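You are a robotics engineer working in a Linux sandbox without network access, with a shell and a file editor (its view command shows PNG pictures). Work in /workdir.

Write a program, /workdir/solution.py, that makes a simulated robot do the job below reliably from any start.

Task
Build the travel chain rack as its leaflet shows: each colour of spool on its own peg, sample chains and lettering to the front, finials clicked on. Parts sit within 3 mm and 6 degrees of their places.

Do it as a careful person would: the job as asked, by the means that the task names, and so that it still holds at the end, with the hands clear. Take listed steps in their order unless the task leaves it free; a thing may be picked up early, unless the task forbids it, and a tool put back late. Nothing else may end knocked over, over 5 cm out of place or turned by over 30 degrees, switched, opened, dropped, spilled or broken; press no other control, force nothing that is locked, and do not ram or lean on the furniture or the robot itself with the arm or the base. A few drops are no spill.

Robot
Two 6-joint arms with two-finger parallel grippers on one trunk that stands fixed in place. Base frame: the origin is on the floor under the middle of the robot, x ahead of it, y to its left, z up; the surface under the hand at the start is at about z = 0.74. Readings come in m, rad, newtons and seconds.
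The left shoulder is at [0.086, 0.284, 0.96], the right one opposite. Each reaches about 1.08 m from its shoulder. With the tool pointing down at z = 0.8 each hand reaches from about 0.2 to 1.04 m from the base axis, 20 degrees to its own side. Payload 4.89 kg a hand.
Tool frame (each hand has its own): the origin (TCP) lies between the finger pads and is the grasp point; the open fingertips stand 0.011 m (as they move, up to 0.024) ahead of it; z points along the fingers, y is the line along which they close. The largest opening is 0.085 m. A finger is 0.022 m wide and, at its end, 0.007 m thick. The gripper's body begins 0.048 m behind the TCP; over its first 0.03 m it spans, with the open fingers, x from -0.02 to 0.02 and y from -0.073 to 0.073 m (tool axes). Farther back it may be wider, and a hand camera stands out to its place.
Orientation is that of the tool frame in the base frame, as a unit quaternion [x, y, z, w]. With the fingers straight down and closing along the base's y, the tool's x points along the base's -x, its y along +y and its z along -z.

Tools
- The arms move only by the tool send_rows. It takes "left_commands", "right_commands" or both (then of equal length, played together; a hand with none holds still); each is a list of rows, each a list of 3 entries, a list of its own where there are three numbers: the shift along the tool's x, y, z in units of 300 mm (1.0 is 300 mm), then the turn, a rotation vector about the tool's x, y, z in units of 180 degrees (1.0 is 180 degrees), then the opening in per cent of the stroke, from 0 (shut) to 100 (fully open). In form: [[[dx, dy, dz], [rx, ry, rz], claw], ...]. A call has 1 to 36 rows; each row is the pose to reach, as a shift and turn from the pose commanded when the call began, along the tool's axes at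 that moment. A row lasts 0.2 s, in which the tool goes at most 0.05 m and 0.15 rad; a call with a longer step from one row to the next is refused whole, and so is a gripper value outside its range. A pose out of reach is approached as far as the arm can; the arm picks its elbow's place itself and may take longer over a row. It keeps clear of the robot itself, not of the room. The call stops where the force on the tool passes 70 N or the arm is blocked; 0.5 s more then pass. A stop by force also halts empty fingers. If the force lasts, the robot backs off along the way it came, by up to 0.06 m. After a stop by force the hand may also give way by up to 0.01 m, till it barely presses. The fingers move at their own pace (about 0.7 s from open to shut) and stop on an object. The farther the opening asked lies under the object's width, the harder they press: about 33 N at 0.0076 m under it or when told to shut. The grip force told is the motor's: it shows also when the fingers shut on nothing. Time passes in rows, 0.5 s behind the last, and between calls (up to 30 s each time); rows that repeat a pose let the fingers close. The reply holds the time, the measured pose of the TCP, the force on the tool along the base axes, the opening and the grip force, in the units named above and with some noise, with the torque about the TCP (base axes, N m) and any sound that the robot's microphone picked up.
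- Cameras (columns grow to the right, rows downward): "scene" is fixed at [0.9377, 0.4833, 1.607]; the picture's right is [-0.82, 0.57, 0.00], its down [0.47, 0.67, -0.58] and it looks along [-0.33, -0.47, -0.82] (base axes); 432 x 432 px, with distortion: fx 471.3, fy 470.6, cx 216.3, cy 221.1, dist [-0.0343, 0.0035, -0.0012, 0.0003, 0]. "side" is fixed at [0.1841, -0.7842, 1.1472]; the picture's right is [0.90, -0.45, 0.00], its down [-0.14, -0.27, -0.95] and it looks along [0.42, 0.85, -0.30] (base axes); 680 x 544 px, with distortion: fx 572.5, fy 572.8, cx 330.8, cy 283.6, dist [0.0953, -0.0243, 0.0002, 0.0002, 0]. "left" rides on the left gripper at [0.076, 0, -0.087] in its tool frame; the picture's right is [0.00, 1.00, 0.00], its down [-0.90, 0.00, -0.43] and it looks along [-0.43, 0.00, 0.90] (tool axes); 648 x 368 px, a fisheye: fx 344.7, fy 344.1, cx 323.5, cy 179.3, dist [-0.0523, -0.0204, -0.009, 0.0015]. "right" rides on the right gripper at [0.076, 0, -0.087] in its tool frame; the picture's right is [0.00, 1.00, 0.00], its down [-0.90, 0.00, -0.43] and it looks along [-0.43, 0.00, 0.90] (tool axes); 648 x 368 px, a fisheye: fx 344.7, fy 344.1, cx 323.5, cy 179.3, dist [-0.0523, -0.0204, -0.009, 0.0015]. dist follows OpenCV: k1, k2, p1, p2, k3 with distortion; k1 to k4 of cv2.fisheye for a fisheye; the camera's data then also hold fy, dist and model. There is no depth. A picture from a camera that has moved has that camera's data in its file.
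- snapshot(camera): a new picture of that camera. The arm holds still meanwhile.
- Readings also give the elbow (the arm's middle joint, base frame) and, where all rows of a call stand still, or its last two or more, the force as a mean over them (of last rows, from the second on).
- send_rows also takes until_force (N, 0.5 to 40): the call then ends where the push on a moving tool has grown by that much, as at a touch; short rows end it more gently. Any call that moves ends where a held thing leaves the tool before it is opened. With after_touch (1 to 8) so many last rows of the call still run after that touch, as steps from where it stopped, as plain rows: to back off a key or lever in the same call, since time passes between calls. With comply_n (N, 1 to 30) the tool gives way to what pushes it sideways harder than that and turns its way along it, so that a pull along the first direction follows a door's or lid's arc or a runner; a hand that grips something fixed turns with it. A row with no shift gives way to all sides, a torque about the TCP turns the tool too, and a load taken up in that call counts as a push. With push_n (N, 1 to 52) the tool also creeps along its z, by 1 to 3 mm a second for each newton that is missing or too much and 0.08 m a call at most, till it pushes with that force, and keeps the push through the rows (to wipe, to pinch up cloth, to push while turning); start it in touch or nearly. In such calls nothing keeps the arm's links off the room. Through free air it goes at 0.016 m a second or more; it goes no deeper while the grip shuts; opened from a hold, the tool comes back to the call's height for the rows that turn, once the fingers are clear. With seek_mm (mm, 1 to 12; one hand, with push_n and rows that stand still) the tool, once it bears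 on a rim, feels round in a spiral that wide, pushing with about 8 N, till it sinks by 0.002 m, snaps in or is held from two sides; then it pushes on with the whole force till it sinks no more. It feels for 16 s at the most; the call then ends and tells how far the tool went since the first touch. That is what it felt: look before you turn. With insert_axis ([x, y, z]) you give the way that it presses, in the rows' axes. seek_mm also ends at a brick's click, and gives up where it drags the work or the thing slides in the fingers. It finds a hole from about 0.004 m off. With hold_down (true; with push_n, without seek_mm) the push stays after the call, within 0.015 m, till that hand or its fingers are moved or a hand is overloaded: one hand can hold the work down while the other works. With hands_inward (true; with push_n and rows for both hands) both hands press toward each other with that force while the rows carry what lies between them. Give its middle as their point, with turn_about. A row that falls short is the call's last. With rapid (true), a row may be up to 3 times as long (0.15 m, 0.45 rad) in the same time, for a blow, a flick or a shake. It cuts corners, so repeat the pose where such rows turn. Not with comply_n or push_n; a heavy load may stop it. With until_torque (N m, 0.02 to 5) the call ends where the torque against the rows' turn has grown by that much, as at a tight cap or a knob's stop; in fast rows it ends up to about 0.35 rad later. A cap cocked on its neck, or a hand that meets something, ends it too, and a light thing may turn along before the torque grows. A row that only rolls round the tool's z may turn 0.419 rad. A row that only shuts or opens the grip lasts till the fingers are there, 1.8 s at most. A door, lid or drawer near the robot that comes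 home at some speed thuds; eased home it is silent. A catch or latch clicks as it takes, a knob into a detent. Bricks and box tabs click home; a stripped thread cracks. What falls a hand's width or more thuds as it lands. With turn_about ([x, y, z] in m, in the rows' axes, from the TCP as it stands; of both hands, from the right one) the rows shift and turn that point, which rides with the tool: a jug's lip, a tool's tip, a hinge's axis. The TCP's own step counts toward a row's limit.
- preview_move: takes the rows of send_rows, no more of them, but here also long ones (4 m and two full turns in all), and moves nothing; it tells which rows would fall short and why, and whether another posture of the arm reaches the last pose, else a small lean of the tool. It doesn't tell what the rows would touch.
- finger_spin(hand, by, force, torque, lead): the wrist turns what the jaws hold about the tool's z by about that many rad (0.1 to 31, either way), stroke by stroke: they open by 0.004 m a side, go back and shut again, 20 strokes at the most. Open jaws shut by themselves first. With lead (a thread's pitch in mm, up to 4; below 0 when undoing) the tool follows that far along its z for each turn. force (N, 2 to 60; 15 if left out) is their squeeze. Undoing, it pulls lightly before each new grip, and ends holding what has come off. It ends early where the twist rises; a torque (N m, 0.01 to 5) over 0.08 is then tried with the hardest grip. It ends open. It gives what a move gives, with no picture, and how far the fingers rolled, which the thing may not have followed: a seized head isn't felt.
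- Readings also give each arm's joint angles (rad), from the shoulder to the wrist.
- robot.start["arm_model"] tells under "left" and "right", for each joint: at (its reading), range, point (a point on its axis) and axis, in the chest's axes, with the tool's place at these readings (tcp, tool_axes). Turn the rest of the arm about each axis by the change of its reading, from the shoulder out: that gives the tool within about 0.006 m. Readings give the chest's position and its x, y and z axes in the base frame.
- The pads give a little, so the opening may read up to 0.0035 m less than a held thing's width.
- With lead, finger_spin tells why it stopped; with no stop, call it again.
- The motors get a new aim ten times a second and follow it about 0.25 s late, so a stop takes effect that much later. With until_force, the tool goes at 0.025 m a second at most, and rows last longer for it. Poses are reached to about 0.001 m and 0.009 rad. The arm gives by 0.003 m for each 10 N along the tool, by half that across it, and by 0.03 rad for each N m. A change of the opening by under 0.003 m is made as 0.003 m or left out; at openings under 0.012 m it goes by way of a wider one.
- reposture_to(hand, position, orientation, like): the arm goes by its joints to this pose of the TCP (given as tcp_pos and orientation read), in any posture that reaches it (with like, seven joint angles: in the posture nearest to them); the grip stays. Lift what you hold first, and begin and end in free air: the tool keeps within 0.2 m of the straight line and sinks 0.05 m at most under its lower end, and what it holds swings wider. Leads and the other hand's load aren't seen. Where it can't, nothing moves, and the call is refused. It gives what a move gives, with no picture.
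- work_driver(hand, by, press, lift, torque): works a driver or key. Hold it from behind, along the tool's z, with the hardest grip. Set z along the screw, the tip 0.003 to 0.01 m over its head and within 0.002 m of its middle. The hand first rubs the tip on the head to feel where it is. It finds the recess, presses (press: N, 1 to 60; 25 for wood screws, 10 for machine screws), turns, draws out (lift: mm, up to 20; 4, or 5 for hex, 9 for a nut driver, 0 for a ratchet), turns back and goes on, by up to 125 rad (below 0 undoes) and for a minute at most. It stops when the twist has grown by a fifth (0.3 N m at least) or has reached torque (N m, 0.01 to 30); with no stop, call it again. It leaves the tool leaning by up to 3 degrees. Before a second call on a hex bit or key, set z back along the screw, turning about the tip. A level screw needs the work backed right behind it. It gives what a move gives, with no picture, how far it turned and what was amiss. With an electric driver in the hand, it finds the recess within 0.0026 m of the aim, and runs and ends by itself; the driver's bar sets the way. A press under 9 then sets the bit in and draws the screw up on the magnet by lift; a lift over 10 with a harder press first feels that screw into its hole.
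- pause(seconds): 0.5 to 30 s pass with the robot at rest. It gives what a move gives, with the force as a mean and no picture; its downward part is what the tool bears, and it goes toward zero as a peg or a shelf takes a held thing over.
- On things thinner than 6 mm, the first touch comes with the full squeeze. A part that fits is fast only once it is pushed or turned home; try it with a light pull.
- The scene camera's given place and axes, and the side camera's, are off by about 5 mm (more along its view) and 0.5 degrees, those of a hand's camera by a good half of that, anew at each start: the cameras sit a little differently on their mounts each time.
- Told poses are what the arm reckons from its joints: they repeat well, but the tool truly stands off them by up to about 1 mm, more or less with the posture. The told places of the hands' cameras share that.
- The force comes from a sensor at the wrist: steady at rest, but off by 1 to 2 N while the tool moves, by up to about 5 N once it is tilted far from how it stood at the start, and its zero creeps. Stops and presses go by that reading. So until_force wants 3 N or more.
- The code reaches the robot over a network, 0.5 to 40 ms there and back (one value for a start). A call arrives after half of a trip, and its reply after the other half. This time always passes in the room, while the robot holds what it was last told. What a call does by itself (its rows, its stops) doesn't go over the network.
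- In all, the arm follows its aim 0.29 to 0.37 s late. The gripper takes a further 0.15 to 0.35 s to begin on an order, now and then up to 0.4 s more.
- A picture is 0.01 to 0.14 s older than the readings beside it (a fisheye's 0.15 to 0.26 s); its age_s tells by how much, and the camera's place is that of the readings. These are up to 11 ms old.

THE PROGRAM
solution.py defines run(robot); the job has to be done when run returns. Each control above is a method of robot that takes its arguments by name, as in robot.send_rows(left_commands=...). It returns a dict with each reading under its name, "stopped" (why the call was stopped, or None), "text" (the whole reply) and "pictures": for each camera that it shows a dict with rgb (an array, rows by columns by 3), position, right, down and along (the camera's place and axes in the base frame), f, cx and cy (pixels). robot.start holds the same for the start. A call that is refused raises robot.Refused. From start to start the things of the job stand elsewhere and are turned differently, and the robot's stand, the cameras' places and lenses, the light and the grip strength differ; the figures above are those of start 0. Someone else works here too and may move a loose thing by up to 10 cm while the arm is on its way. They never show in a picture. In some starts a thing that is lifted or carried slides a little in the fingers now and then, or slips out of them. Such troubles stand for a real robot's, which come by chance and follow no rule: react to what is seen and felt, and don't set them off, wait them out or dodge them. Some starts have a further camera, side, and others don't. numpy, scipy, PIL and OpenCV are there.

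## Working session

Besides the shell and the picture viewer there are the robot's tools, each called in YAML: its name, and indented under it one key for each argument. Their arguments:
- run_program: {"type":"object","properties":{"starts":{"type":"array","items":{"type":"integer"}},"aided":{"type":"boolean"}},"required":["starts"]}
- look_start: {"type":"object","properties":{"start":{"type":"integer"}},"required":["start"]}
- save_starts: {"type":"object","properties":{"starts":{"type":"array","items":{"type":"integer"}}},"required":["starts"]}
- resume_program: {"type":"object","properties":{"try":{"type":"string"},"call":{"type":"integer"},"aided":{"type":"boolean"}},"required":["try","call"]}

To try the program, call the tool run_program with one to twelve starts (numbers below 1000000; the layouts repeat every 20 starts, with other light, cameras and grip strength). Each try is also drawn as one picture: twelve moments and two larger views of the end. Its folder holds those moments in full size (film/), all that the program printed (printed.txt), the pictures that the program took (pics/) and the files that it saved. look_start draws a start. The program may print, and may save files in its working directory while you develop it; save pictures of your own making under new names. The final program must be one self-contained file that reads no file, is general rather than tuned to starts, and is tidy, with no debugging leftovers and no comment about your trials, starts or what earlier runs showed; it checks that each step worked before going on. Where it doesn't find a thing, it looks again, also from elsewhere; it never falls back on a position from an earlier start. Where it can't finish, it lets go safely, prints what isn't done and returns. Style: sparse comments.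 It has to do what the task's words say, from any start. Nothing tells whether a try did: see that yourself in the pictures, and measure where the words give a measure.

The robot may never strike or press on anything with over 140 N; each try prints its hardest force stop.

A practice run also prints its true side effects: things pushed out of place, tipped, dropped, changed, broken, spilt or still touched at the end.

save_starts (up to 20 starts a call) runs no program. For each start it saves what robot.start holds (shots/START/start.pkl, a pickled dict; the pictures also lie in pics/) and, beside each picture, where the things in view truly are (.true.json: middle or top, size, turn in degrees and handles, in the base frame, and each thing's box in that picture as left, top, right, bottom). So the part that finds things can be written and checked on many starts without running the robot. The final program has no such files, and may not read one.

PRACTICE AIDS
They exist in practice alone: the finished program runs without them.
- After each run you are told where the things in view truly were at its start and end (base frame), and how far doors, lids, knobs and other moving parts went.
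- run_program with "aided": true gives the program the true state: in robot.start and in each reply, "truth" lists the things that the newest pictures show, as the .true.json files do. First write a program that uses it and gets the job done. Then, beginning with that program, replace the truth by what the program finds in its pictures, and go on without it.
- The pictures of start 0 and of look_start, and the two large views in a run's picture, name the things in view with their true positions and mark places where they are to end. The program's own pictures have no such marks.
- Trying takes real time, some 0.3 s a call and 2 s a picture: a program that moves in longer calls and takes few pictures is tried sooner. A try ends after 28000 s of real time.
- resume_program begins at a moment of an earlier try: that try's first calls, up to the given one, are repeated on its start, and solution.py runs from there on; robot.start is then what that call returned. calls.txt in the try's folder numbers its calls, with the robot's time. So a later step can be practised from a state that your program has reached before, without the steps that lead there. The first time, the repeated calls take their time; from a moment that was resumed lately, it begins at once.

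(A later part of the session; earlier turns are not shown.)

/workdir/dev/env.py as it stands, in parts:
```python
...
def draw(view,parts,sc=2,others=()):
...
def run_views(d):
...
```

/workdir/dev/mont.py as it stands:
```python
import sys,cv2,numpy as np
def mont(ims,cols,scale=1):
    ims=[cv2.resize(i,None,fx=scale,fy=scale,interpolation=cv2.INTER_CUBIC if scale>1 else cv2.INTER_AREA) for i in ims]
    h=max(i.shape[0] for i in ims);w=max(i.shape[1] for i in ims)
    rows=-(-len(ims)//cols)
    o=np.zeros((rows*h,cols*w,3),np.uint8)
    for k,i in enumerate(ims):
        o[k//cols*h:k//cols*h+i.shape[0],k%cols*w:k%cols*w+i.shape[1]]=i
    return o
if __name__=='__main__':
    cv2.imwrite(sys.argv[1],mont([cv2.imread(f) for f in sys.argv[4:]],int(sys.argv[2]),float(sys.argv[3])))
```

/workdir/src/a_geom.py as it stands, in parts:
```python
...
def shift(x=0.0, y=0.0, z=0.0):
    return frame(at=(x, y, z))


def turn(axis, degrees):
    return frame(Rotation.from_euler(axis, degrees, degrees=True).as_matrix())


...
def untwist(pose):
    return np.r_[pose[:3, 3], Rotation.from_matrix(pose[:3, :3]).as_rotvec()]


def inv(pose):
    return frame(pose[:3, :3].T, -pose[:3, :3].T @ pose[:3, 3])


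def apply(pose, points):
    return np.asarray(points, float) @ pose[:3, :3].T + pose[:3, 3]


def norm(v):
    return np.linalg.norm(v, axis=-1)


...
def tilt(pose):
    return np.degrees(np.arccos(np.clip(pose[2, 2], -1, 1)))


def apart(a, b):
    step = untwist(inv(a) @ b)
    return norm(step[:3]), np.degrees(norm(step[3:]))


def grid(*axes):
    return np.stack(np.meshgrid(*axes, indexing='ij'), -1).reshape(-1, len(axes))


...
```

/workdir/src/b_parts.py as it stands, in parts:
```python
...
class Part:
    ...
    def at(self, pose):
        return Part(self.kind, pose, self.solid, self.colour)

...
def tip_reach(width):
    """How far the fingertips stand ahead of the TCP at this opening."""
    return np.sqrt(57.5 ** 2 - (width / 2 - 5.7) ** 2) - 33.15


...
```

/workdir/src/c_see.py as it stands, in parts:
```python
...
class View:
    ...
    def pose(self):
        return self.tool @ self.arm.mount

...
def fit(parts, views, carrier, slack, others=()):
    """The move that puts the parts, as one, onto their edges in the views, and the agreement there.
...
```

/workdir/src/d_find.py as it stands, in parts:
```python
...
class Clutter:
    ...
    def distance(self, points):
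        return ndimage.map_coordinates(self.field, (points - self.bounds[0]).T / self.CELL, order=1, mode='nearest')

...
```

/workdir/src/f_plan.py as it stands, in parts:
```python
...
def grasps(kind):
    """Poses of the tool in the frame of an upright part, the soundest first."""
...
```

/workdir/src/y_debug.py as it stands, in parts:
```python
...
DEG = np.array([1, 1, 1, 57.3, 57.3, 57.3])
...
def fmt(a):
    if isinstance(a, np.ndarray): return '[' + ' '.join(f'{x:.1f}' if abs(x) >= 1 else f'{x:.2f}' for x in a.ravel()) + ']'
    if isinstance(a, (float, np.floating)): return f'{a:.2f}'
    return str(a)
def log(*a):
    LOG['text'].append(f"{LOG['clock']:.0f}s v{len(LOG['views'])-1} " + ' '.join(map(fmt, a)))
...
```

```bash
cd /workdir && grep -v '   move' runs/014_start114/log.txt | cut -c1-200 | head -64; cat dev/show.py dev/show2.py dev/ends.py
```

```text
44s v12 front base 6.63
44s v12 front sign 0.82
44s v12 front bar -1.14
44s v12 front bar -0.43
44s v12 stock bas 0.82 sta 0.83 eas 0.87 bar 0.86 bar 0.84 she 0.85 she 0.85 rai 0.91 spo 0.93 spo 0.93 spo 0.92 spo 0.92 spo 0.91 spo 0.89 spo 0.87 spo 0.82 fin 0.96 fin 0.91
44s v12 == plan cheek to (90, 0, 8) cost 2.58 right [0.00 -5.0 75.0] (c0.3 lean 30 open 32 drop 0 roll 24 str 778) (c0.5 lean 30 open 16 drop 0 roll -77 str 788)
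79s v13 confirm cheek 1 0.81 [1.1 -0.85 0.00 0.00 0.00 -0.10]
90s v14 in hand 0.73 [-0.16 0.02 0.12 -0.01 -0.00 -0.04] 0.89 [0.06 0.00 0.32 -0.01 1.4 -0.07] 10.40
90s v14 confirm base 1 1.00 [-0.50 -1.1 0.00 -0.00 0.00 -0.06]
90s v14 confirm base 1 1.00 [-0.00 -0.01 0.00 -0.00 0.00 -0.01]
92s v15 in hand 0.79 [-0.04 -0.01 0.10 -0.01 0.00 -0.04] 0.91 [0.35 -0.02 0.08 -0.01 1.4 -0.03] 10.40
92s v15 confirm base 1 1.00 [0.22 -0.28 0.00 -0.00 0.00 -0.05]
92s v15 confirm base 1 1.00 [-0.00 -0.00 0.00 -0.00 0.00 0.00]
96s v15 inserted [0.00 0.00 0.00] -0.08 [0.18 -0.69 -0.08] [0.91 0.38 3.3]
101s v16 confirm cheek 1 0.84 [0.46 0.04 0.00 0.00 0.00 -0.22]
101s v16 == plan cheek to (-90, 0, 8) cost 0.69 left [0.00 10.0 65.0] (c0.0 lean 10 open 32 drop 0 roll -9 str 642) (c0.1 lean 10 open 16 drop 0 roll -115 str 680)
112s v17 confirm cheek 1 0.83 [0.14 -0.54 0.00 0.00 -0.00 -0.01]
122s v18 in hand 0.47 [-0.14 -0.02 0.01 -0.00 -0.00 -0.16] 0.75 [3.4 0.05 7.2 0.02 -5.5 0.07] 10.40
122s v18 confirm base 2 0.73 [-2.2 0.69 -0.00 0.00 0.00 -0.10]
122s v18 confirm base 1 0.91 [2.0 -0.08 0.00 -0.00 -0.00 0.10]
124s v19 in hand 0.77 [-0.08 -0.00 -0.01 0.00 -0.00 0.03] 0.80 [0.38 -0.00 -1.6 -0.00 -2.1 0.03] 10.40
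124s v19 confirm base 2 0.84 [0.10 0.55 0.00 -0.00 0.00 0.17]
124s v19 confirm base 1 0.46 [0.08 -0.10 0.00 -0.00 -0.00 0.02]
125s v19 inserted [0.00 0.00 0.00] 27.13 [-1.7 0.56 27.1] [1.5 -0.44 0.10]
128s v19 inserted [-1.2 0.00 0.00] 27.63 [0.06 -0.45 27.6] [-0.20 0.20 0.30]
131s v19 inserted [1.2 0.00 0.00] 27.43 [-0.82 0.21 27.4] [-0.40 0.11 0.70]
134s v19 inserted [-2.4 0.00 0.00] 27.43 [0.56 -0.24 27.4] [0.00 0.00 0.40]
138s v19 inserted [2.4 0.00 0.00] 27.33 [-0.03 0.16 27.3] [-0.40 0.11 0.80]
140s v19 inserted [0.00 -1.2 0.00] 27.53 [-0.45 0.53 27.5] [-0.19 0.50 0.80]
144s v19 inserted [0.00 1.2 0.00] 27.43 [0.18 -0.78 27.4] [-0.20 -0.10 0.50]
147s v19 inserted [-1.2 -1.2 0.00] 27.53 [-0.34 0.66 27.5] [-0.28 0.71 0.80]
150s v19 inserted [-1.2 1.2 0.00] 27.33 [-0.11 -0.45 27.3] [-0.21 -0.40 0.30]
153s v19 inserted [1.2 -1.2 0.00] 27.33 [0.46 0.68 27.3] [-0.40 0.01 0.50]
156s v19 inserted [1.2 1.2 0.00] 27.13 [-0.12 -0.81 27.1] [-0.39 0.41 0.40]
160s v19 inserted [-2.4 -1.2 0.00] 27.73 [-0.75 0.49 27.7] [-0.40 0.21 1.00]
162s v19 inserted [-2.4 1.2 0.00] 27.33 [0.79 -0.44 27.3] [-0.40 -0.19 0.80]
166s v19 inserted [2.4 -1.2 0.00] 27.13 [-0.45 0.37 27.1] [-0.40 0.21 0.60]
169s v19 inserted [2.4 1.2 0.00] 27.13 [0.18 -0.64 27.1] [-0.31 -0.29 1.00]
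173s v19 inserted [-3.6 0.00 0.00] 27.83 [-0.62 0.32 27.8] [-0.40 0.11 0.60]
178s v19 inserted [3.6 0.00 0.00] 19.43 [-0.42 0.34 19.4] [-0.30 -0.19 0.50]
182s v19 inserted [-3.6 -1.2 0.00] 27.53 [0.33 -0.30 27.5] [-0.30 0.21 0.60]
185s v19 inserted [-3.6 1.2 0.00] 27.63 [0.29 -0.30 27.6] [-0.20 0.00 0.80]
190s v19 inserted [3.6 -1.2 0.00] 19.13 [-0.34 0.84 19.1] [-0.48 0.91 0.30]
191s v19 TROUBLE the cheek does not go onto its seat
195s v20 in hand 0.78 [-0.17 -0.06 -0.02 -0.05 -0.00 0.03] 0.77 [-0.07 -0.05 -0.55 -0.03 -0.50 0.03] 10.40
200s v20 == plan cheek to (-90, 0, 8) cost 0.72 left [0.00 10.0 65.0] (c0.0 lean 10 open 32 drop 0 roll -59 str 362) (c0.1 lean 10 open 16 drop 0 roll -115 str 679)
202s v21 confirm cheek 1 0.60 [-0.28 2.5 -0.01 -0.00 0.00 0.19]
212s v22 in hand 0.46 [-0.89 0.03 0.02 -0.01 0.00 0.08] 0.47 [-0.84 -0.03 4.3 -0.03 -2.4 -0.06] 10.40
212s v22 confirm base 2 0.86 [0.07 0.16 0.00 0.00 0.00 -0.18]
212s v22 confirm base 1 0.99 [0.01 0.03 0.00 0.00 -0.00 0.08]
213s v23 in hand 0.48 [-1.0 0.02 -0.01 0.01 -0.00 -0.03] 0.57 [-2.1 0.01 8.4 0.00 3.1 -0.10] 10.40
213s v23 confirm base 2 0.85 [0.08 -0.46 0.00 -0.00 0.00 0.17]
213s v23 confirm base 1 0.99 [0.05 -0.10 0.00 -0.00 -0.00 -0.02]
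214s v23 inserted [0.00 0.00 0.00] 35.37 [1.7 -0.26 35.4] [-0.39 0.41 0.70]
218s v23 inserted [-1.2 0.00 0.00] 35.37 [0.04 0.30 35.4] [-0.59 0.31 0.00]
221s v23 inserted [1.2 0.00 0.00] 35.57 [0.44 0.14 35.6] [-0.50 0.11 0.40]
224s v23 inserted [-2.4 0.00 0.00] 35.37 [0.02 -0.57 35.4] [-0.39 0.31 0.50]
228s v23 inserted [2.4 0.00 0.00] 35.47 [-0.16 0.32 35.5] [-0.29 0.31 1.0]
231s v23 inserted [0.00 -1.2 0.00] 35.47 [-0.30 -0.02 35.5] [-0.30 0.11 0.50]
234s v23 inserted [0.00 1.2 0.00] 35.57 [0.25 -0.23 35.6] [-0.70 0.22 0.00]
237s v23 inserted [-1.2 -1.2 0.00] 35.47 [0.11 0.40 35.5] [-0.79 0.32 0.40]
240s v23 inserted [-1.2 1.2 0.00] 35.47 [-0.75 -0.28 35.5] [-0.50 0.21 0.70]
243s v23 inserted [1.2 -1.2 0.00] 35.47 [0.40 0.04 35.5] [-0.60 0.11 0.50]
246s v23 inserted [1.2 1.2 0.00] 35.47 [0.47 0.54 35.5] [-0.80 0.02 0.50]
from env import *
# run-dir cols scale idx...   (negative scale: no overlay)
V=run_views(sys.argv[1]);ims=[];sc=float(sys.argv[3])
for i in map(int,sys.argv[4:]):
    v=V[i];im=draw(v,v.parts if sc>0 else [],abs(sc),v.parts);cv2.putText(im,str(i),(5,15),0,.5,(0,255,255),1);ims.append(im)
cv2.imwrite('/workdir/v/a.png',mont(ims,int(sys.argv[2])))
from env import *
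# cols scale run:idx,idx ...
ims=[];sc=float(sys.argv[2])
for a in sys.argv[3:]:
    d,ii=a.split(':');V=run_views(d)
    for i in map(int,ii.split(',')):
        v=V[i];im=draw(v,v.parts if sc>0 else [],abs(sc),v.parts);cv2.putText(im,f'{d[9:]} {i}',(5,15),0,.5,(0,255,255),1);ims.append(im)
cv2.imwrite('/workdir/v/a.png',mont(ims,int(sys.argv[1])))
from env import *
# crops of the rack in the last four views
ims=[]
for d in sorted(glob.glob(f'/workdir/runs/{sys.argv[1]}')):
    V=run_views(d.split('/')[-1]);P=[v.parts for v in V if v.parts][-1];b=[p for p in P if p.kind=='base'][0]
    V=sorted(V[-4:],key=lambda v:apply(inv(b.pose),v.eye)[1])
    for v in (V[0],V[-1]):
        im=crop(v,apply(b.pose,(0,30,150)),120,1.3);cv2.putText(im,d.split('start')[1],(5,15),0,.5,(0,255,255),1);ims.append(im)
cv2.imwrite('/workdir/v/a.png',mont(ims,4))
```

```bash
cd /workdir && export OMP_NUM_THREADS=1 && grep -E '^1(1[2-9]|2[0-9])s' runs/014_start114/log.txt | cut -c1-260 | grep move; python dev/show2.py 2 1.1 014_start114:15,18,19,20,21,23
```

```text
112s v16    move 46 l 24 [828.7 256.8 868.3] err [-0.99 -0.49 -0.84] F [0.29 -0.38 0.31] w 45.20  
113s v17    move 48 l 1 [829.5 257.2 868.1] err [0.11 0.06 -0.79] F [-0.19 -0.47 0.28] w 32.40  
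115s v17    move 49 l 2 [828.8 256.8 823.5] err [-0.38 -0.28 -0.64] F [-0.40 -0.40 -0.10] w 32.40 {'until_force': 6} 
117s v17    move 50 l 1 [828.7 256.8 823.5] err [-0.36 -0.19 -0.45] F [-0.42 -0.47 -0.03] w 10.40  
118s v17    move 51 l 2 [828.7 256.9 845.2] err [0.00 0.10 -0.30] F [-0.20 -0.50 -0.40] w 10.40  
122s v17    move 52 l 18 [711.9 32.7 862.9] err [-0.80 0.33 -0.60] F [-0.26 -0.41 -1.0] w 10.40  
124s v18    move 54 l 5 [712.3 35.7 860.3] err [-0.16 -1.6 9.1] F [0.60 -0.20 0.50] w 10.40 {'until_force': 5} {'stopped': 'stopped in row 2 (left hand): touch'}
125s v19    move 56 l 21 [712.0 35.8 860.3] err [-0.52 -1.7 29.6] F [0.40 1.5 0.10] w 10.40 {'until_force': 6} {'stopped': 'stopped in row 4 (left hand): touch'}
126s v19    move 57 l 1 [711.7 35.4 865.1] err [-0.30 -0.40 -0.20] F [-0.10 -0.50 -1.2] w 10.40  
128s v19    move 58 l 24 [713.0 36.4 860.8] err [0.45 0.07 30.1] F [-0.20 -0.20 0.30] w 10.40 {'until_force': 6} {'stopped': 'stopped in row 7 (left hand): touch'}
129s v19    move 59 l 1 [713.0 36.5 865.6] err [-0.00 0.10 -0.20] F [0.00 -0.50 -1.0] w 10.40  
```

View /workdir/v/a.png

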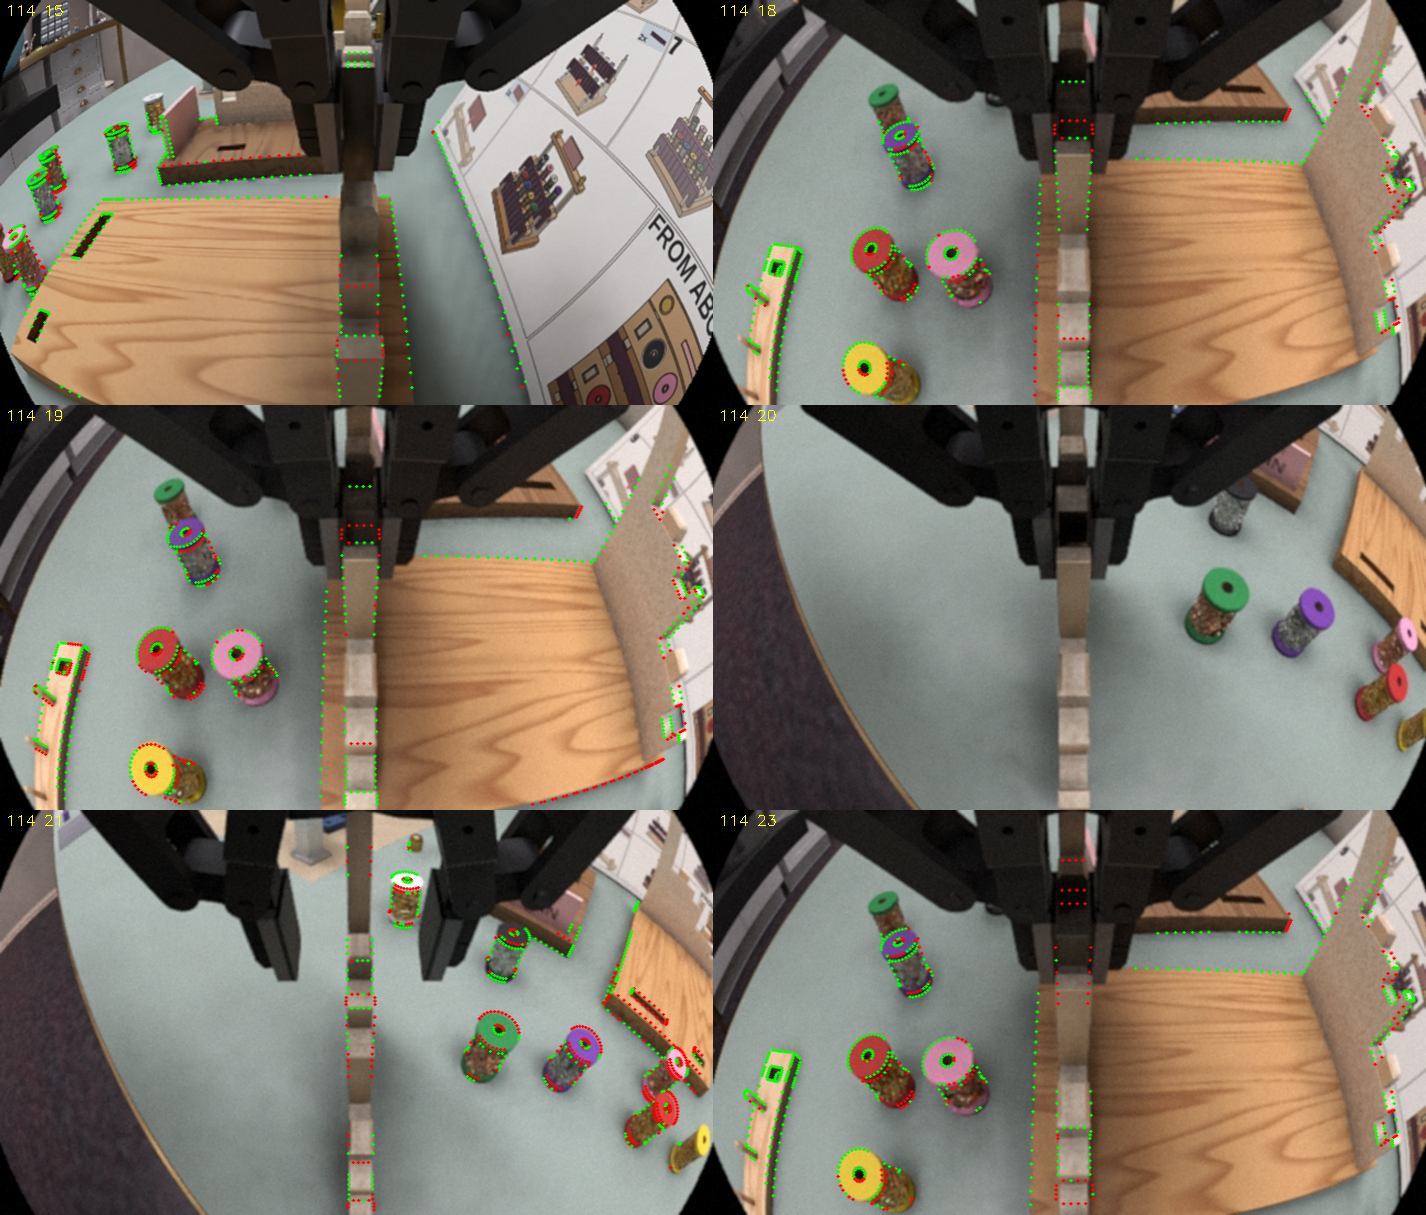

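```bash
cd /workdir && export OMP_NUM_THREADS=1 && grep -E '^(19[0-9]|200)s' runs/014_start114/log.txt | cut -c1-200 | grep move | tail -7; cat > dev/t.py <<'E'
from env import *
V=run_views('014_start114')
g=[g for g in grasps('cheek') if np.allclose(apply(g.tool,(0,0,tip_reach(10)-11)),(0,10,65),atol=.1) and abs(180-tilt(g.tool)-10)<1]
ch=min([p for p in V[17].parts if p.kind=='cheek'],key=lambda p:norm(p.middle-V[17].tool[:3,3]))
g=min(g,key=lambda g:apart(ch.pose@g.tool,V[17].tool)[1])
ims=[]
for i in (18,19,20):
    v=V[i];tool=v.tool;p=ch.at(tool@inv(g.tool));pads=tool@shift(z=tip_reach(v.width)-8);R=[]
    for x,z,a in grid((-8,0,8),(0,6,12,18,24,30),(-12,-6,0,6,12)):
        q=p.at(pads@shift(x,0,z)@turn('y',a)@inv(pads)@p.pose);m,s=fit([q],[v],pads,(4,.3,3,.3,3,.5));q.pose=m@q.pose
        R.append((s,untwist(inv(pads)@q.pose@inv(p.pose)@pads)*DEG,q))
    R.sort(key=lambda r:-r[0]);print(i,[(round(float(r[0]),2),fmt(r[1][[0,2,4]])) for r in R[:8]])
    ims.append(draw(v,[R[0][2]],2.5)[:,600:1020]);ims.append(draw(v,[p],2.5)[:,700:920]) if i==20 else 0
cv2.imwrite('v/a.png',np.hstack(ims))
E
python dev/t.py
```

```text
190s v19    move 94 l 28 [712.8 40.8 852.3] err [-0.83 -0.36 21.6] F [-0.90 -0.50 0.30] w 10.40 {'until_force': 6} {'stopped': 'stopped in row 17 (left hand): touch'}
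191s v19    move 95 l 2 [713.1 41.1 865.5] err [0.30 0.30 -0.50] F [0.10 0.10 -1.4] w 10.40  
195s v19    move 96 l 15 [488.9 208.3 850.1] err [0.76 0.23 -0.07] F [-0.11 -0.42 -0.76] w 10.40  
196s v20    move 98 l 1 [489.4 208.6 842.7] err [1.4 0.60 7.6] F [-0.10 -0.30 0.50] w 10.40 {'until_force': 5} {'stopped': 'stopped in row 1 (left hand): touch'}
198s v20    move 99 l 11 [488.9 208.3 842.6] err [0.93 0.30 21.5] F [0.40 0.00 1.3] w 10.40 {'until_force': 4} {'stopped': 'stopped in row 3 (left hand): touch'}
199s v20    move 100 l 1 [488.8 208.3 842.6] err [-0.10 0.00 0.00] F [0.07 -0.30 0.53] w 16.80  
200s v20    move 101 l 2 [488.3 209.0 872.5] err [-0.50 0.70 -0.10] F [-0.20 -0.30 -0.20] w 16.80  
18 [(0.88, '[2.9 13.2 -6.0]'), (0.86, '[2.8 16.3 -3.9]'), (0.83, '[3.0 18.6 -1.7]'), (0.83, '[2.9 11.0 -8.8]'), (0.81, '[5.2 5.4 -10.6]'), (0.81, '[3.3 5.6 -6.8]'), (0.8, '[2.9 5.8 -6.9]'), (0.79, '[3.3 23.2 2.0]')]
19 [(0.92, '[2.9 13.3 -6.0]'), (0.89, '[2.8 16.1 -3.9]'), (0.87, '[2.8 11.6 -8.8]'), (0.83, '[5.2 5.4 -10.5]'), (0.82, '[9.5 18.6 5.9]'), (0.81, '[2.9 19.1 -1.3]'), (0.8, '[7.2 22.4 6.3]'), (0.8, '[2.8 13.0 -1.3]')]
20 [(0.87, '[2.8 17.8 -4.5]'), (0.87, '[6.0 16.5 -1.8]'), (0.87, '[6.1 17.6 -0.61]'), (0.85, '[2.6 11.9 -9.3]'), (0.83, '[2.9 21.7 -0.81]'), (0.82, '[2.6 10.8 -4.0]'), (0.81, '[3.2 4.8 -7.9]'), (0.81, '[8.6 14.9 0.17]')]
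```

View /workdir/v/a.png

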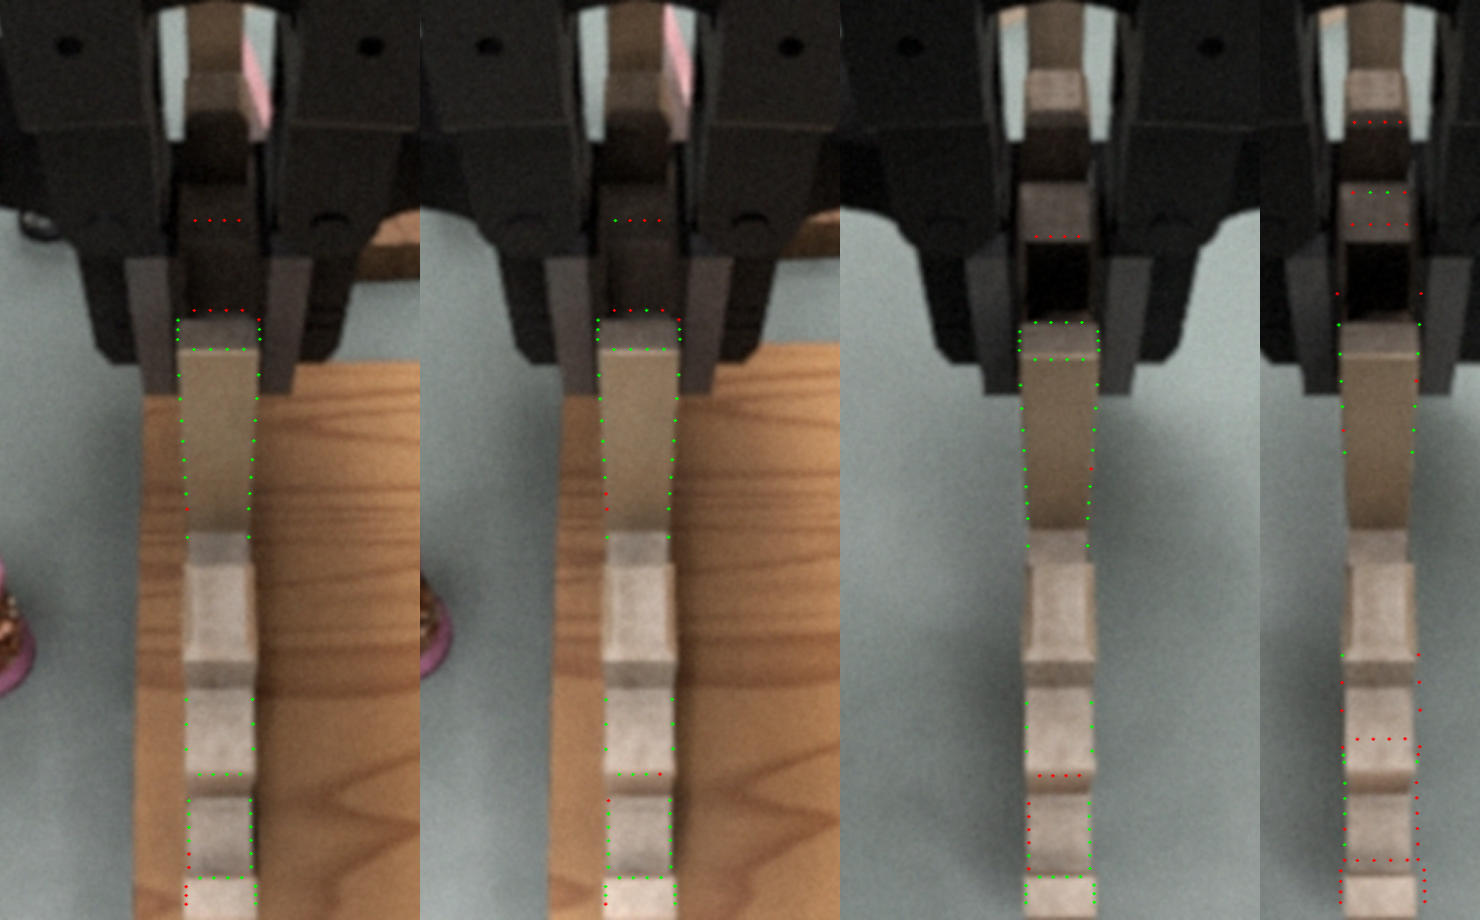

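```bash
cd /workdir && export OMP_NUM_THREADS=1 && cat > dev/stat.py <<'E'
import sys,glob,re
for f in sorted(glob.glob(f'/workdir/runs/{sys.argv[1]}/log.txt')):
    out=[];name='';n=0;snaps=0;cf=1
    for l in open(f):
        if "'heard'" in l:
            h=re.search(r"'heard': ['\"](.*?)['\"][,}]",l).group(1)
            if 'snap' in h: snaps+=1
            else: out.append(f'{name}:{h[:20]}')
        if '== plan' in l: name=l.split('plan ')[1].split(' to ')[0].replace(' spool','');n=0;out+=[f'{name}>table']*('to None' in l)
        if 'in hand' in l:
            a,b=re.findall(r'([\d.]+) \[(.*?)\]',l);v=[float(x) for x in b[1].split()]
            if float(b[0])>float(a[0])+.08 or float(a[0])<.6: out.append(f"{name}@{l.split()[1]} {a[0]}/{b[0]}({v[0]:.0f},{v[2]:.0f},{v[4]:.0f})")
        if 'inserted' in l:
            n+=1;s=float(l.split(']')[1].split()[0])
            if n==2 or n==6: out.append(f'{name} nudge{n}')
            if n==1 and s>2.5 and name!='bar': out.append(f'{name} short {s:.0f}')
        if 'TROUBLE' in l: out.append(l.split('TROUBLE')[1].strip()[:30]+'@'+l.split()[1])
    print(f.split('/')[3],'snaps',snaps,'|','; '.join(out[:int(sys.argv[2]) if len(sys.argv)>2 else 9]))
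E
python dev/stat.py '01[24]_*'; python dev/ends.py '014_*'
```

```text
012_start60 snaps 2 | bar>table; pink@v36 0.65/0.79(0,-1,0); white@v40 0.73/0.84(1,-1,0); purple@v45 0.66/0.80(1,-1,0); red@v48 0.63/0.78(1,-1,-0); the yellow spool has been move@v55; green@v66 0.65/0.74(0,-0,0); finial@v85 0.79/0.95(-0,1,-0)
012_start62 snaps 2 | cheek@v18 0.66/0.82(1,-1,-0); cheek short 19; cheek nudge2; cheek nudge6; the cheek does not go onto its@v23; cheek@v24 0.81/0.90(1,5,2); black@v38 0.36/0.68(-2,-2,0); pink@v42 0.80/0.89(-1,0,1); white@v47 0.71/0.84(-0,0,1)
012_start65 snaps 2 | bar nudge2; finial@v74 0.89/1.00(-1,2,-1); sign@v83 0.53/0.58(0,-1,-0)
012_start66 snaps 2 | purple@v42 0.69/0.78(-2,1,1); the finial has been moved@v73; finial@v79 0.61/0.90(-1,2,-1)
012_start72 snaps 2 | cheek@v18 0.77/0.86(2,1,1); cheek short 14; cheek nudge2; shelf@v22 0.80/0.91(-0,1,2); black@v31 0.73/0.81(-0,0,1); pink@v34 0.71/0.85(-0,0,1); red@v46 0.77/0.91(-0,-0,1); blue@v51 0.80/0.89(-0,0,1); yellow@v54 0.68/0.77(-1,0,1)
012_start75 snaps 2 | blue@v50 0.66/0.81(2,0,-2); the bar slipped out@v61; bar:thud; the bar slipped out@v66; bar>table; bar@v79 0.30/0.89(-0,0,-4); rail@v85 0.66/0.89(-0,3,3)
012_start76 snaps 2 | cheek@v14 0.85/0.97(3,-3,1); cheek short 16; cheek nudge2; cheek nudge6; cheek>table; cheek@v18 0.73/0.83(3,-3,1); cheek@v20 0.76/0.88(0,1,1); cheek short 12; cheek nudge2
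012_start78 snaps 2 | pink@v34 0.51/0.81(0,-0,2); finial@v75 0.87/0.99(-1,1,-1); the finial does not click@v75; finial@v76 0.13/1.00(-1,-4,0); finial@v79 0.77/0.94(-0,1,-1); the finial does not click@v79; finial@v80 0.35/1.00(-1,-8,2); finial@v87 0.72/0.88(-0,1,-1); the finial does not click@v87
014_start101 snaps 2 | white@v38 0.73/0.82(0,-0,1); purple@v42 0.71/0.79(-0,1,1); blue@v50 0.38/0.78(1,5,-0); yellow short 4; bar@v67 0.50/0.97(-2,1,7); finial short 9; finial nudge2
014_start103 snaps 2 | cheek@v14 0.76/0.87(0,-2,-1); cheek@v15 0.77/0.94(4,-4,1); cheek@v19 0.68/0.85(1,-1,-0); shelf@v22 0.71/0.85(-0,1,2); pink@v34 0.71/0.86(0,-0,1); white@v38 0.73/0.91(-0,-0,1); red@v47 0.76/0.87(0,-0,1); green@v58 0.69/0.77(2,-1,-1); the rail slipped out@v69
014_start104 snaps 2 | black@v30 0.69/0.79(-0,0,1); white@v38 0.67/0.83(1,-1,1); finial@v78 0.83/1.00(-1,2,-1)
014_start107 snaps 2 | pink@v34 0.73/0.81(-0,1,1); red@v46 0.66/0.75(-0,0,1)
014_start108 snaps 2 | the pink spool slipped out@v33; red>table; pink short 26; pink nudge2; bar@v74 0.85/0.95(3,0,-0); bar nudge2; finial@v85 0.72/0.95(-2,2,-1); finial short 7; finial nudge2
014_start109 snaps 2 | finial@v74 0.65/0.93(-1,1,-1); finial short 8; finial nudge2; sign@v82 0.53/0.61(-0,-0,-0)
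014_start110 snaps 2 | yellow@v55 0.78/0.88(-0,0,1); finial@v74 0.71/0.87(-1,2,-1); finial@v78 0.78/0.95(-1,1,-1)
014_start111 snaps 2 | finial@v75 0.83/0.94(-1,1,-1); finial@v79 0.76/0.89(-0,1,-1)
014_start113 snaps 2 | the white spool slipped out@v37; white>table; white short 27; white nudge2; red@v53 0.62/0.81(-1,2,1); blue@v58 0.71/0.80(-0,0,-1); rail@v77 0.82/0.90(-1,1,-0); finial@v81 0.77/1.00(-1,3,-2); finial@v82 0.87/0.97(1,-1,0)
014_start114 snaps 0 | cheek@v14 0.73/0.89(0,0,1); cheek@v15 0.79/0.91(0,0,1); cheek@v18 0.47/0.75(3,7,-6); cheek short 27; cheek nudge2; cheek nudge6; the cheek does not go onto its@v19; cheek@v22 0.46/0.47(-1,4,-2); cheek@v23 0.48/0.57(-2,8,3)
014_start117 snaps 2 | cheek short 11; cheek nudge2; shelf@v22 0.86/0.95(0,-1,0); white@v39 0.79/0.88(0,-1,1); yellow@v54 0.74/0.84(1,-2,-1); yellow short 3; sign@v82 0.83/0.94(0,-1,-0)
014_start119 snaps 2 | cheek@v18 0.72/0.85(2,-2,0); bar nudge2
```

View /workdir/v/a.png

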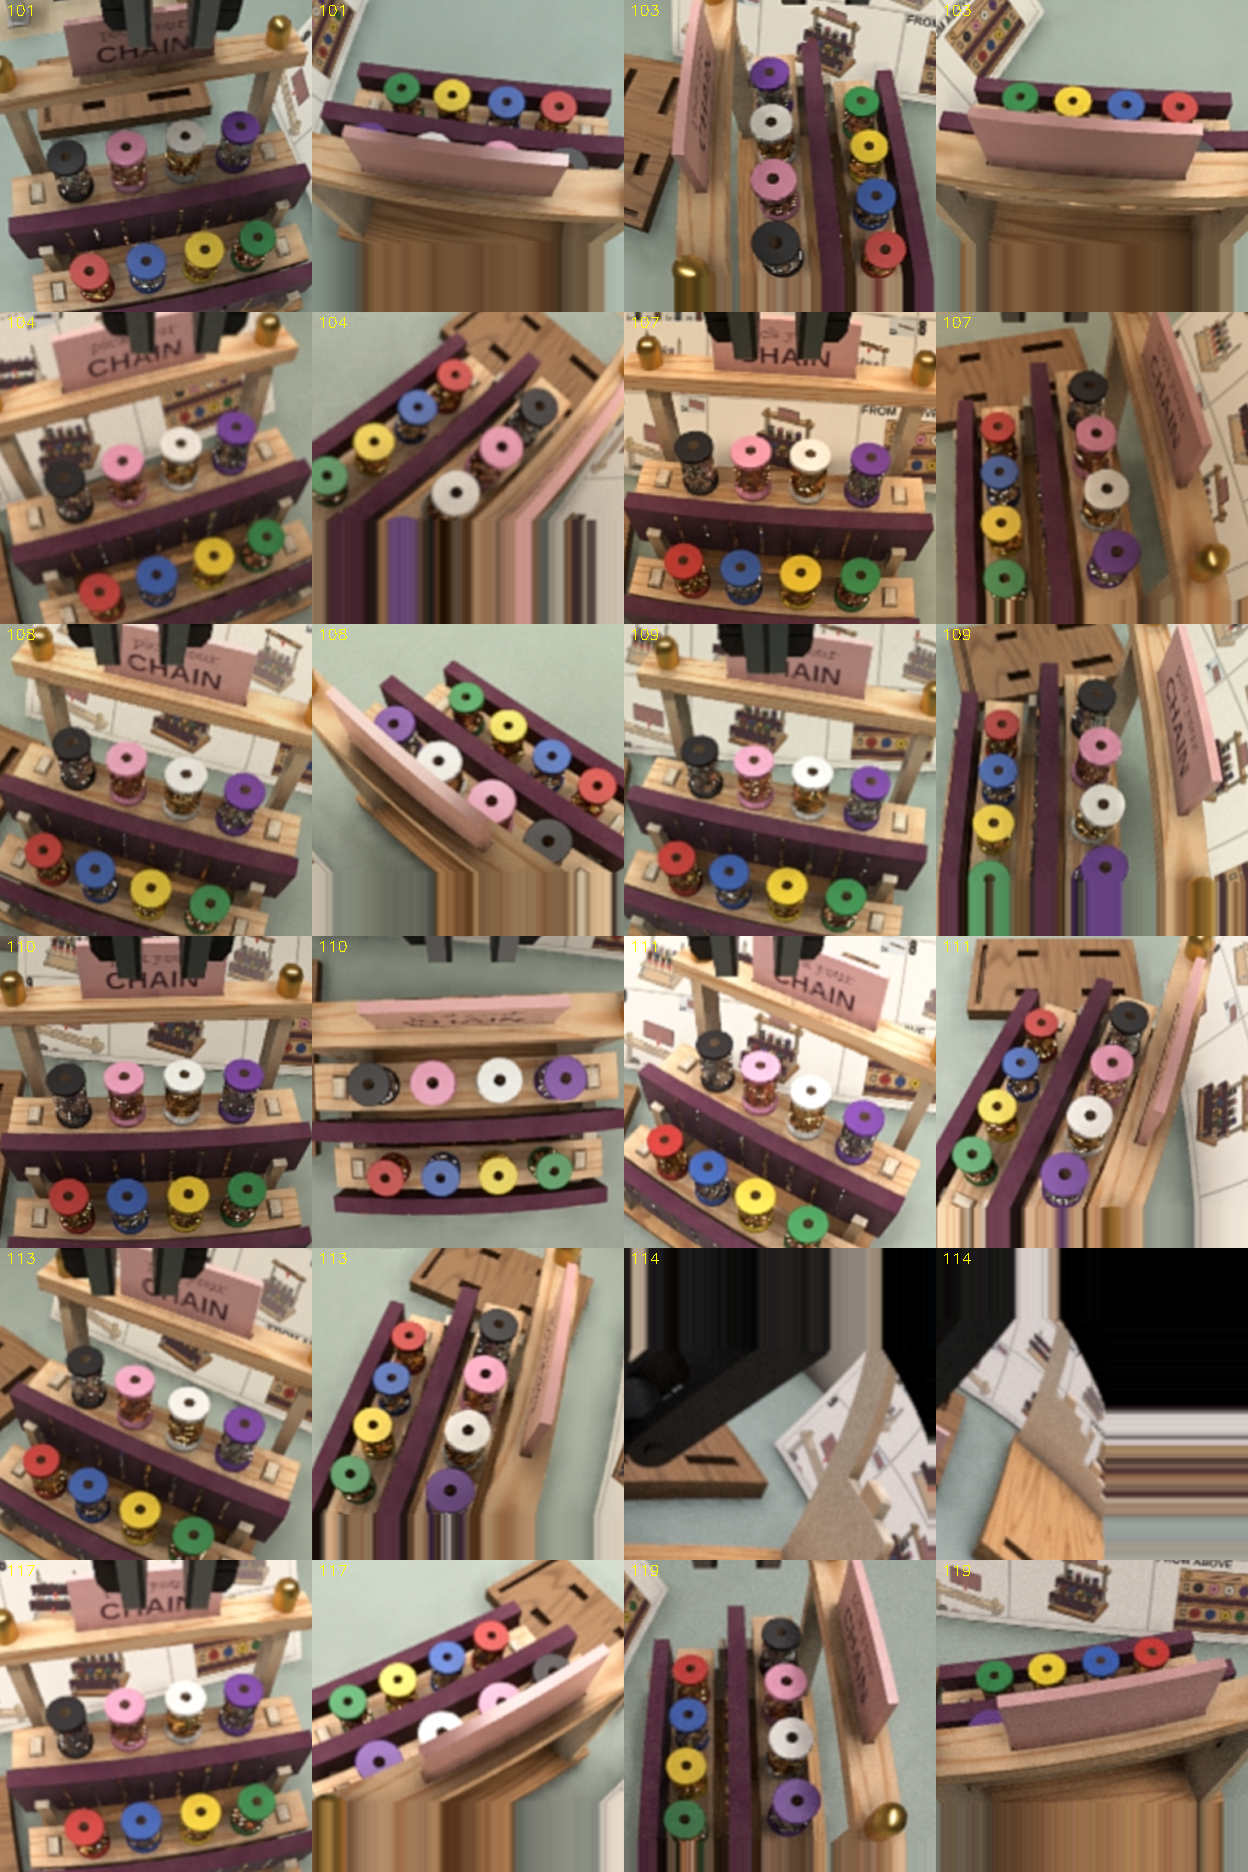

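```bash
cd /workdir && export OMP_NUM_THREADS=1 && cat > dev/t.py <<'E'
from env import *
import re
def hyp(p,v):
    pads=v.tool@shift(z=tip_reach(v.width)-8);sw=2 if p.kind=='cheek' else 6;R=[]
    for sag,sl in [(0,(2,.3,.3,.3,0,.5)),(0,(8,.3,8,.3,sw,.5))]+[(s,(3,.3,5,.3,sw/2,.5)) for s in (12,21,30)]:
        q=p.at(shift(z=-sag)@p.pose);m,s=fit([q],[v],pads,sl);R.append((s,(untwist(inv(pads)@m@shift(z=-sag)@pads)*DEG)[[0,2,4]]))
    return R
V=run_views('014_start114')
g=[g for g in grasps('cheek') if np.allclose(apply(g.tool,(0,0,tip_reach(10)-11)),(0,10,65),atol=.1) and abs(180-tilt(g.tool)-10)<1]
ch=min([p for p in V[17].parts if p.kind=='cheek'],key=lambda p:norm(p.middle-V[17].tool[:3,3]))
g=min(g,key=lambda g:apart(ch.pose@g.tool,V[17].tool)[1])
for i in (18,19,20): print(i,[(round(float(s),2),fmt(x)) for s,x in hyp(ch.at(V[i].tool@inv(g.tool)),V[i])])
S={}
for d in ('101','103','108','110','117','119'):
    V=run_views('014_start'+d);I=[int(l.split()[1][1:]) for l in open(f'runs/014_start{d}/log.txt') if 'in hand' in l]
    for i in I[::2]:
        v=V[i]
        if not v.parts: continue
        p=min(v.parts,key=lambda p:p.distance(apply(v.tool,[(0,0,20)]))[0]);R=hyp(p,v);S.setdefault(p.kind,[]).append((R[0][0],R[1][0],max(r[0] for r in R[2:])))
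for k,s in S.items(): s=np.array(s);print(k,'rigid',s[:,0].min().round(2),s[:,0].mean().round(2),'free',s[:,1].min().round(2),'sag',s[:,2].mean().round(2),s[:,2].max().round(2),'worst margin',(s[:,2]-s[:,:2].max(1)).max().round(2))
E
python dev/t.py
```

```text
18 [(0.4, '[-1.1 -0.03 -0.00]'), (0.72, '[2.7 9.1 -1.00]'), (0.76, '[3.0 13.9 -0.19]'), (0.76, '[3.1 20.4 -0.10]'), (0.46, '[4.3 27.0 0.04]')]
19 [(0.44, '[-1.3 -0.05 -0.00]'), (0.71, '[7.0 7.2 -0.15]'), (0.79, '[2.9 12.8 -0.17]'), (0.78, '[3.0 20.8 0.01]'), (0.43, '[3.9 29.2 -0.02]')]
20 [(0.44, '[-1.5 -0.05 0.00]'), (0.71, '[2.5 8.9 -0.87]'), (0.8, '[2.7 15.0 -0.19]'), (0.85, '[2.9 21.6 -0.14]'), (0.5, '[3.3 29.3 0.00]')]
cheek rigid 0.75 0.83 free 0.74 sag 0.47 0.56 worst margin -0.25
shelf rigid 0.81 0.87 free 0.82 sag 0.63 0.85 worst margin -0.06
spool rigid 0.62 0.76 free 0.61 sag 0.49 0.62 worst margin -0.08
bar rigid 0.81 0.93 free 0.83 sag 0.77 0.88 worst margin -0.1
rail rigid 0.89 0.92 free 0.88 sag 0.89 0.94 worst margin 0.04
finial rigid 0.73 0.9 free 0.73 sag 0.52 0.73 worst margin -0.04
sign rigid 0.85 0.91 free 0.85 sag 0.66 0.86 worst margin -0.12
```

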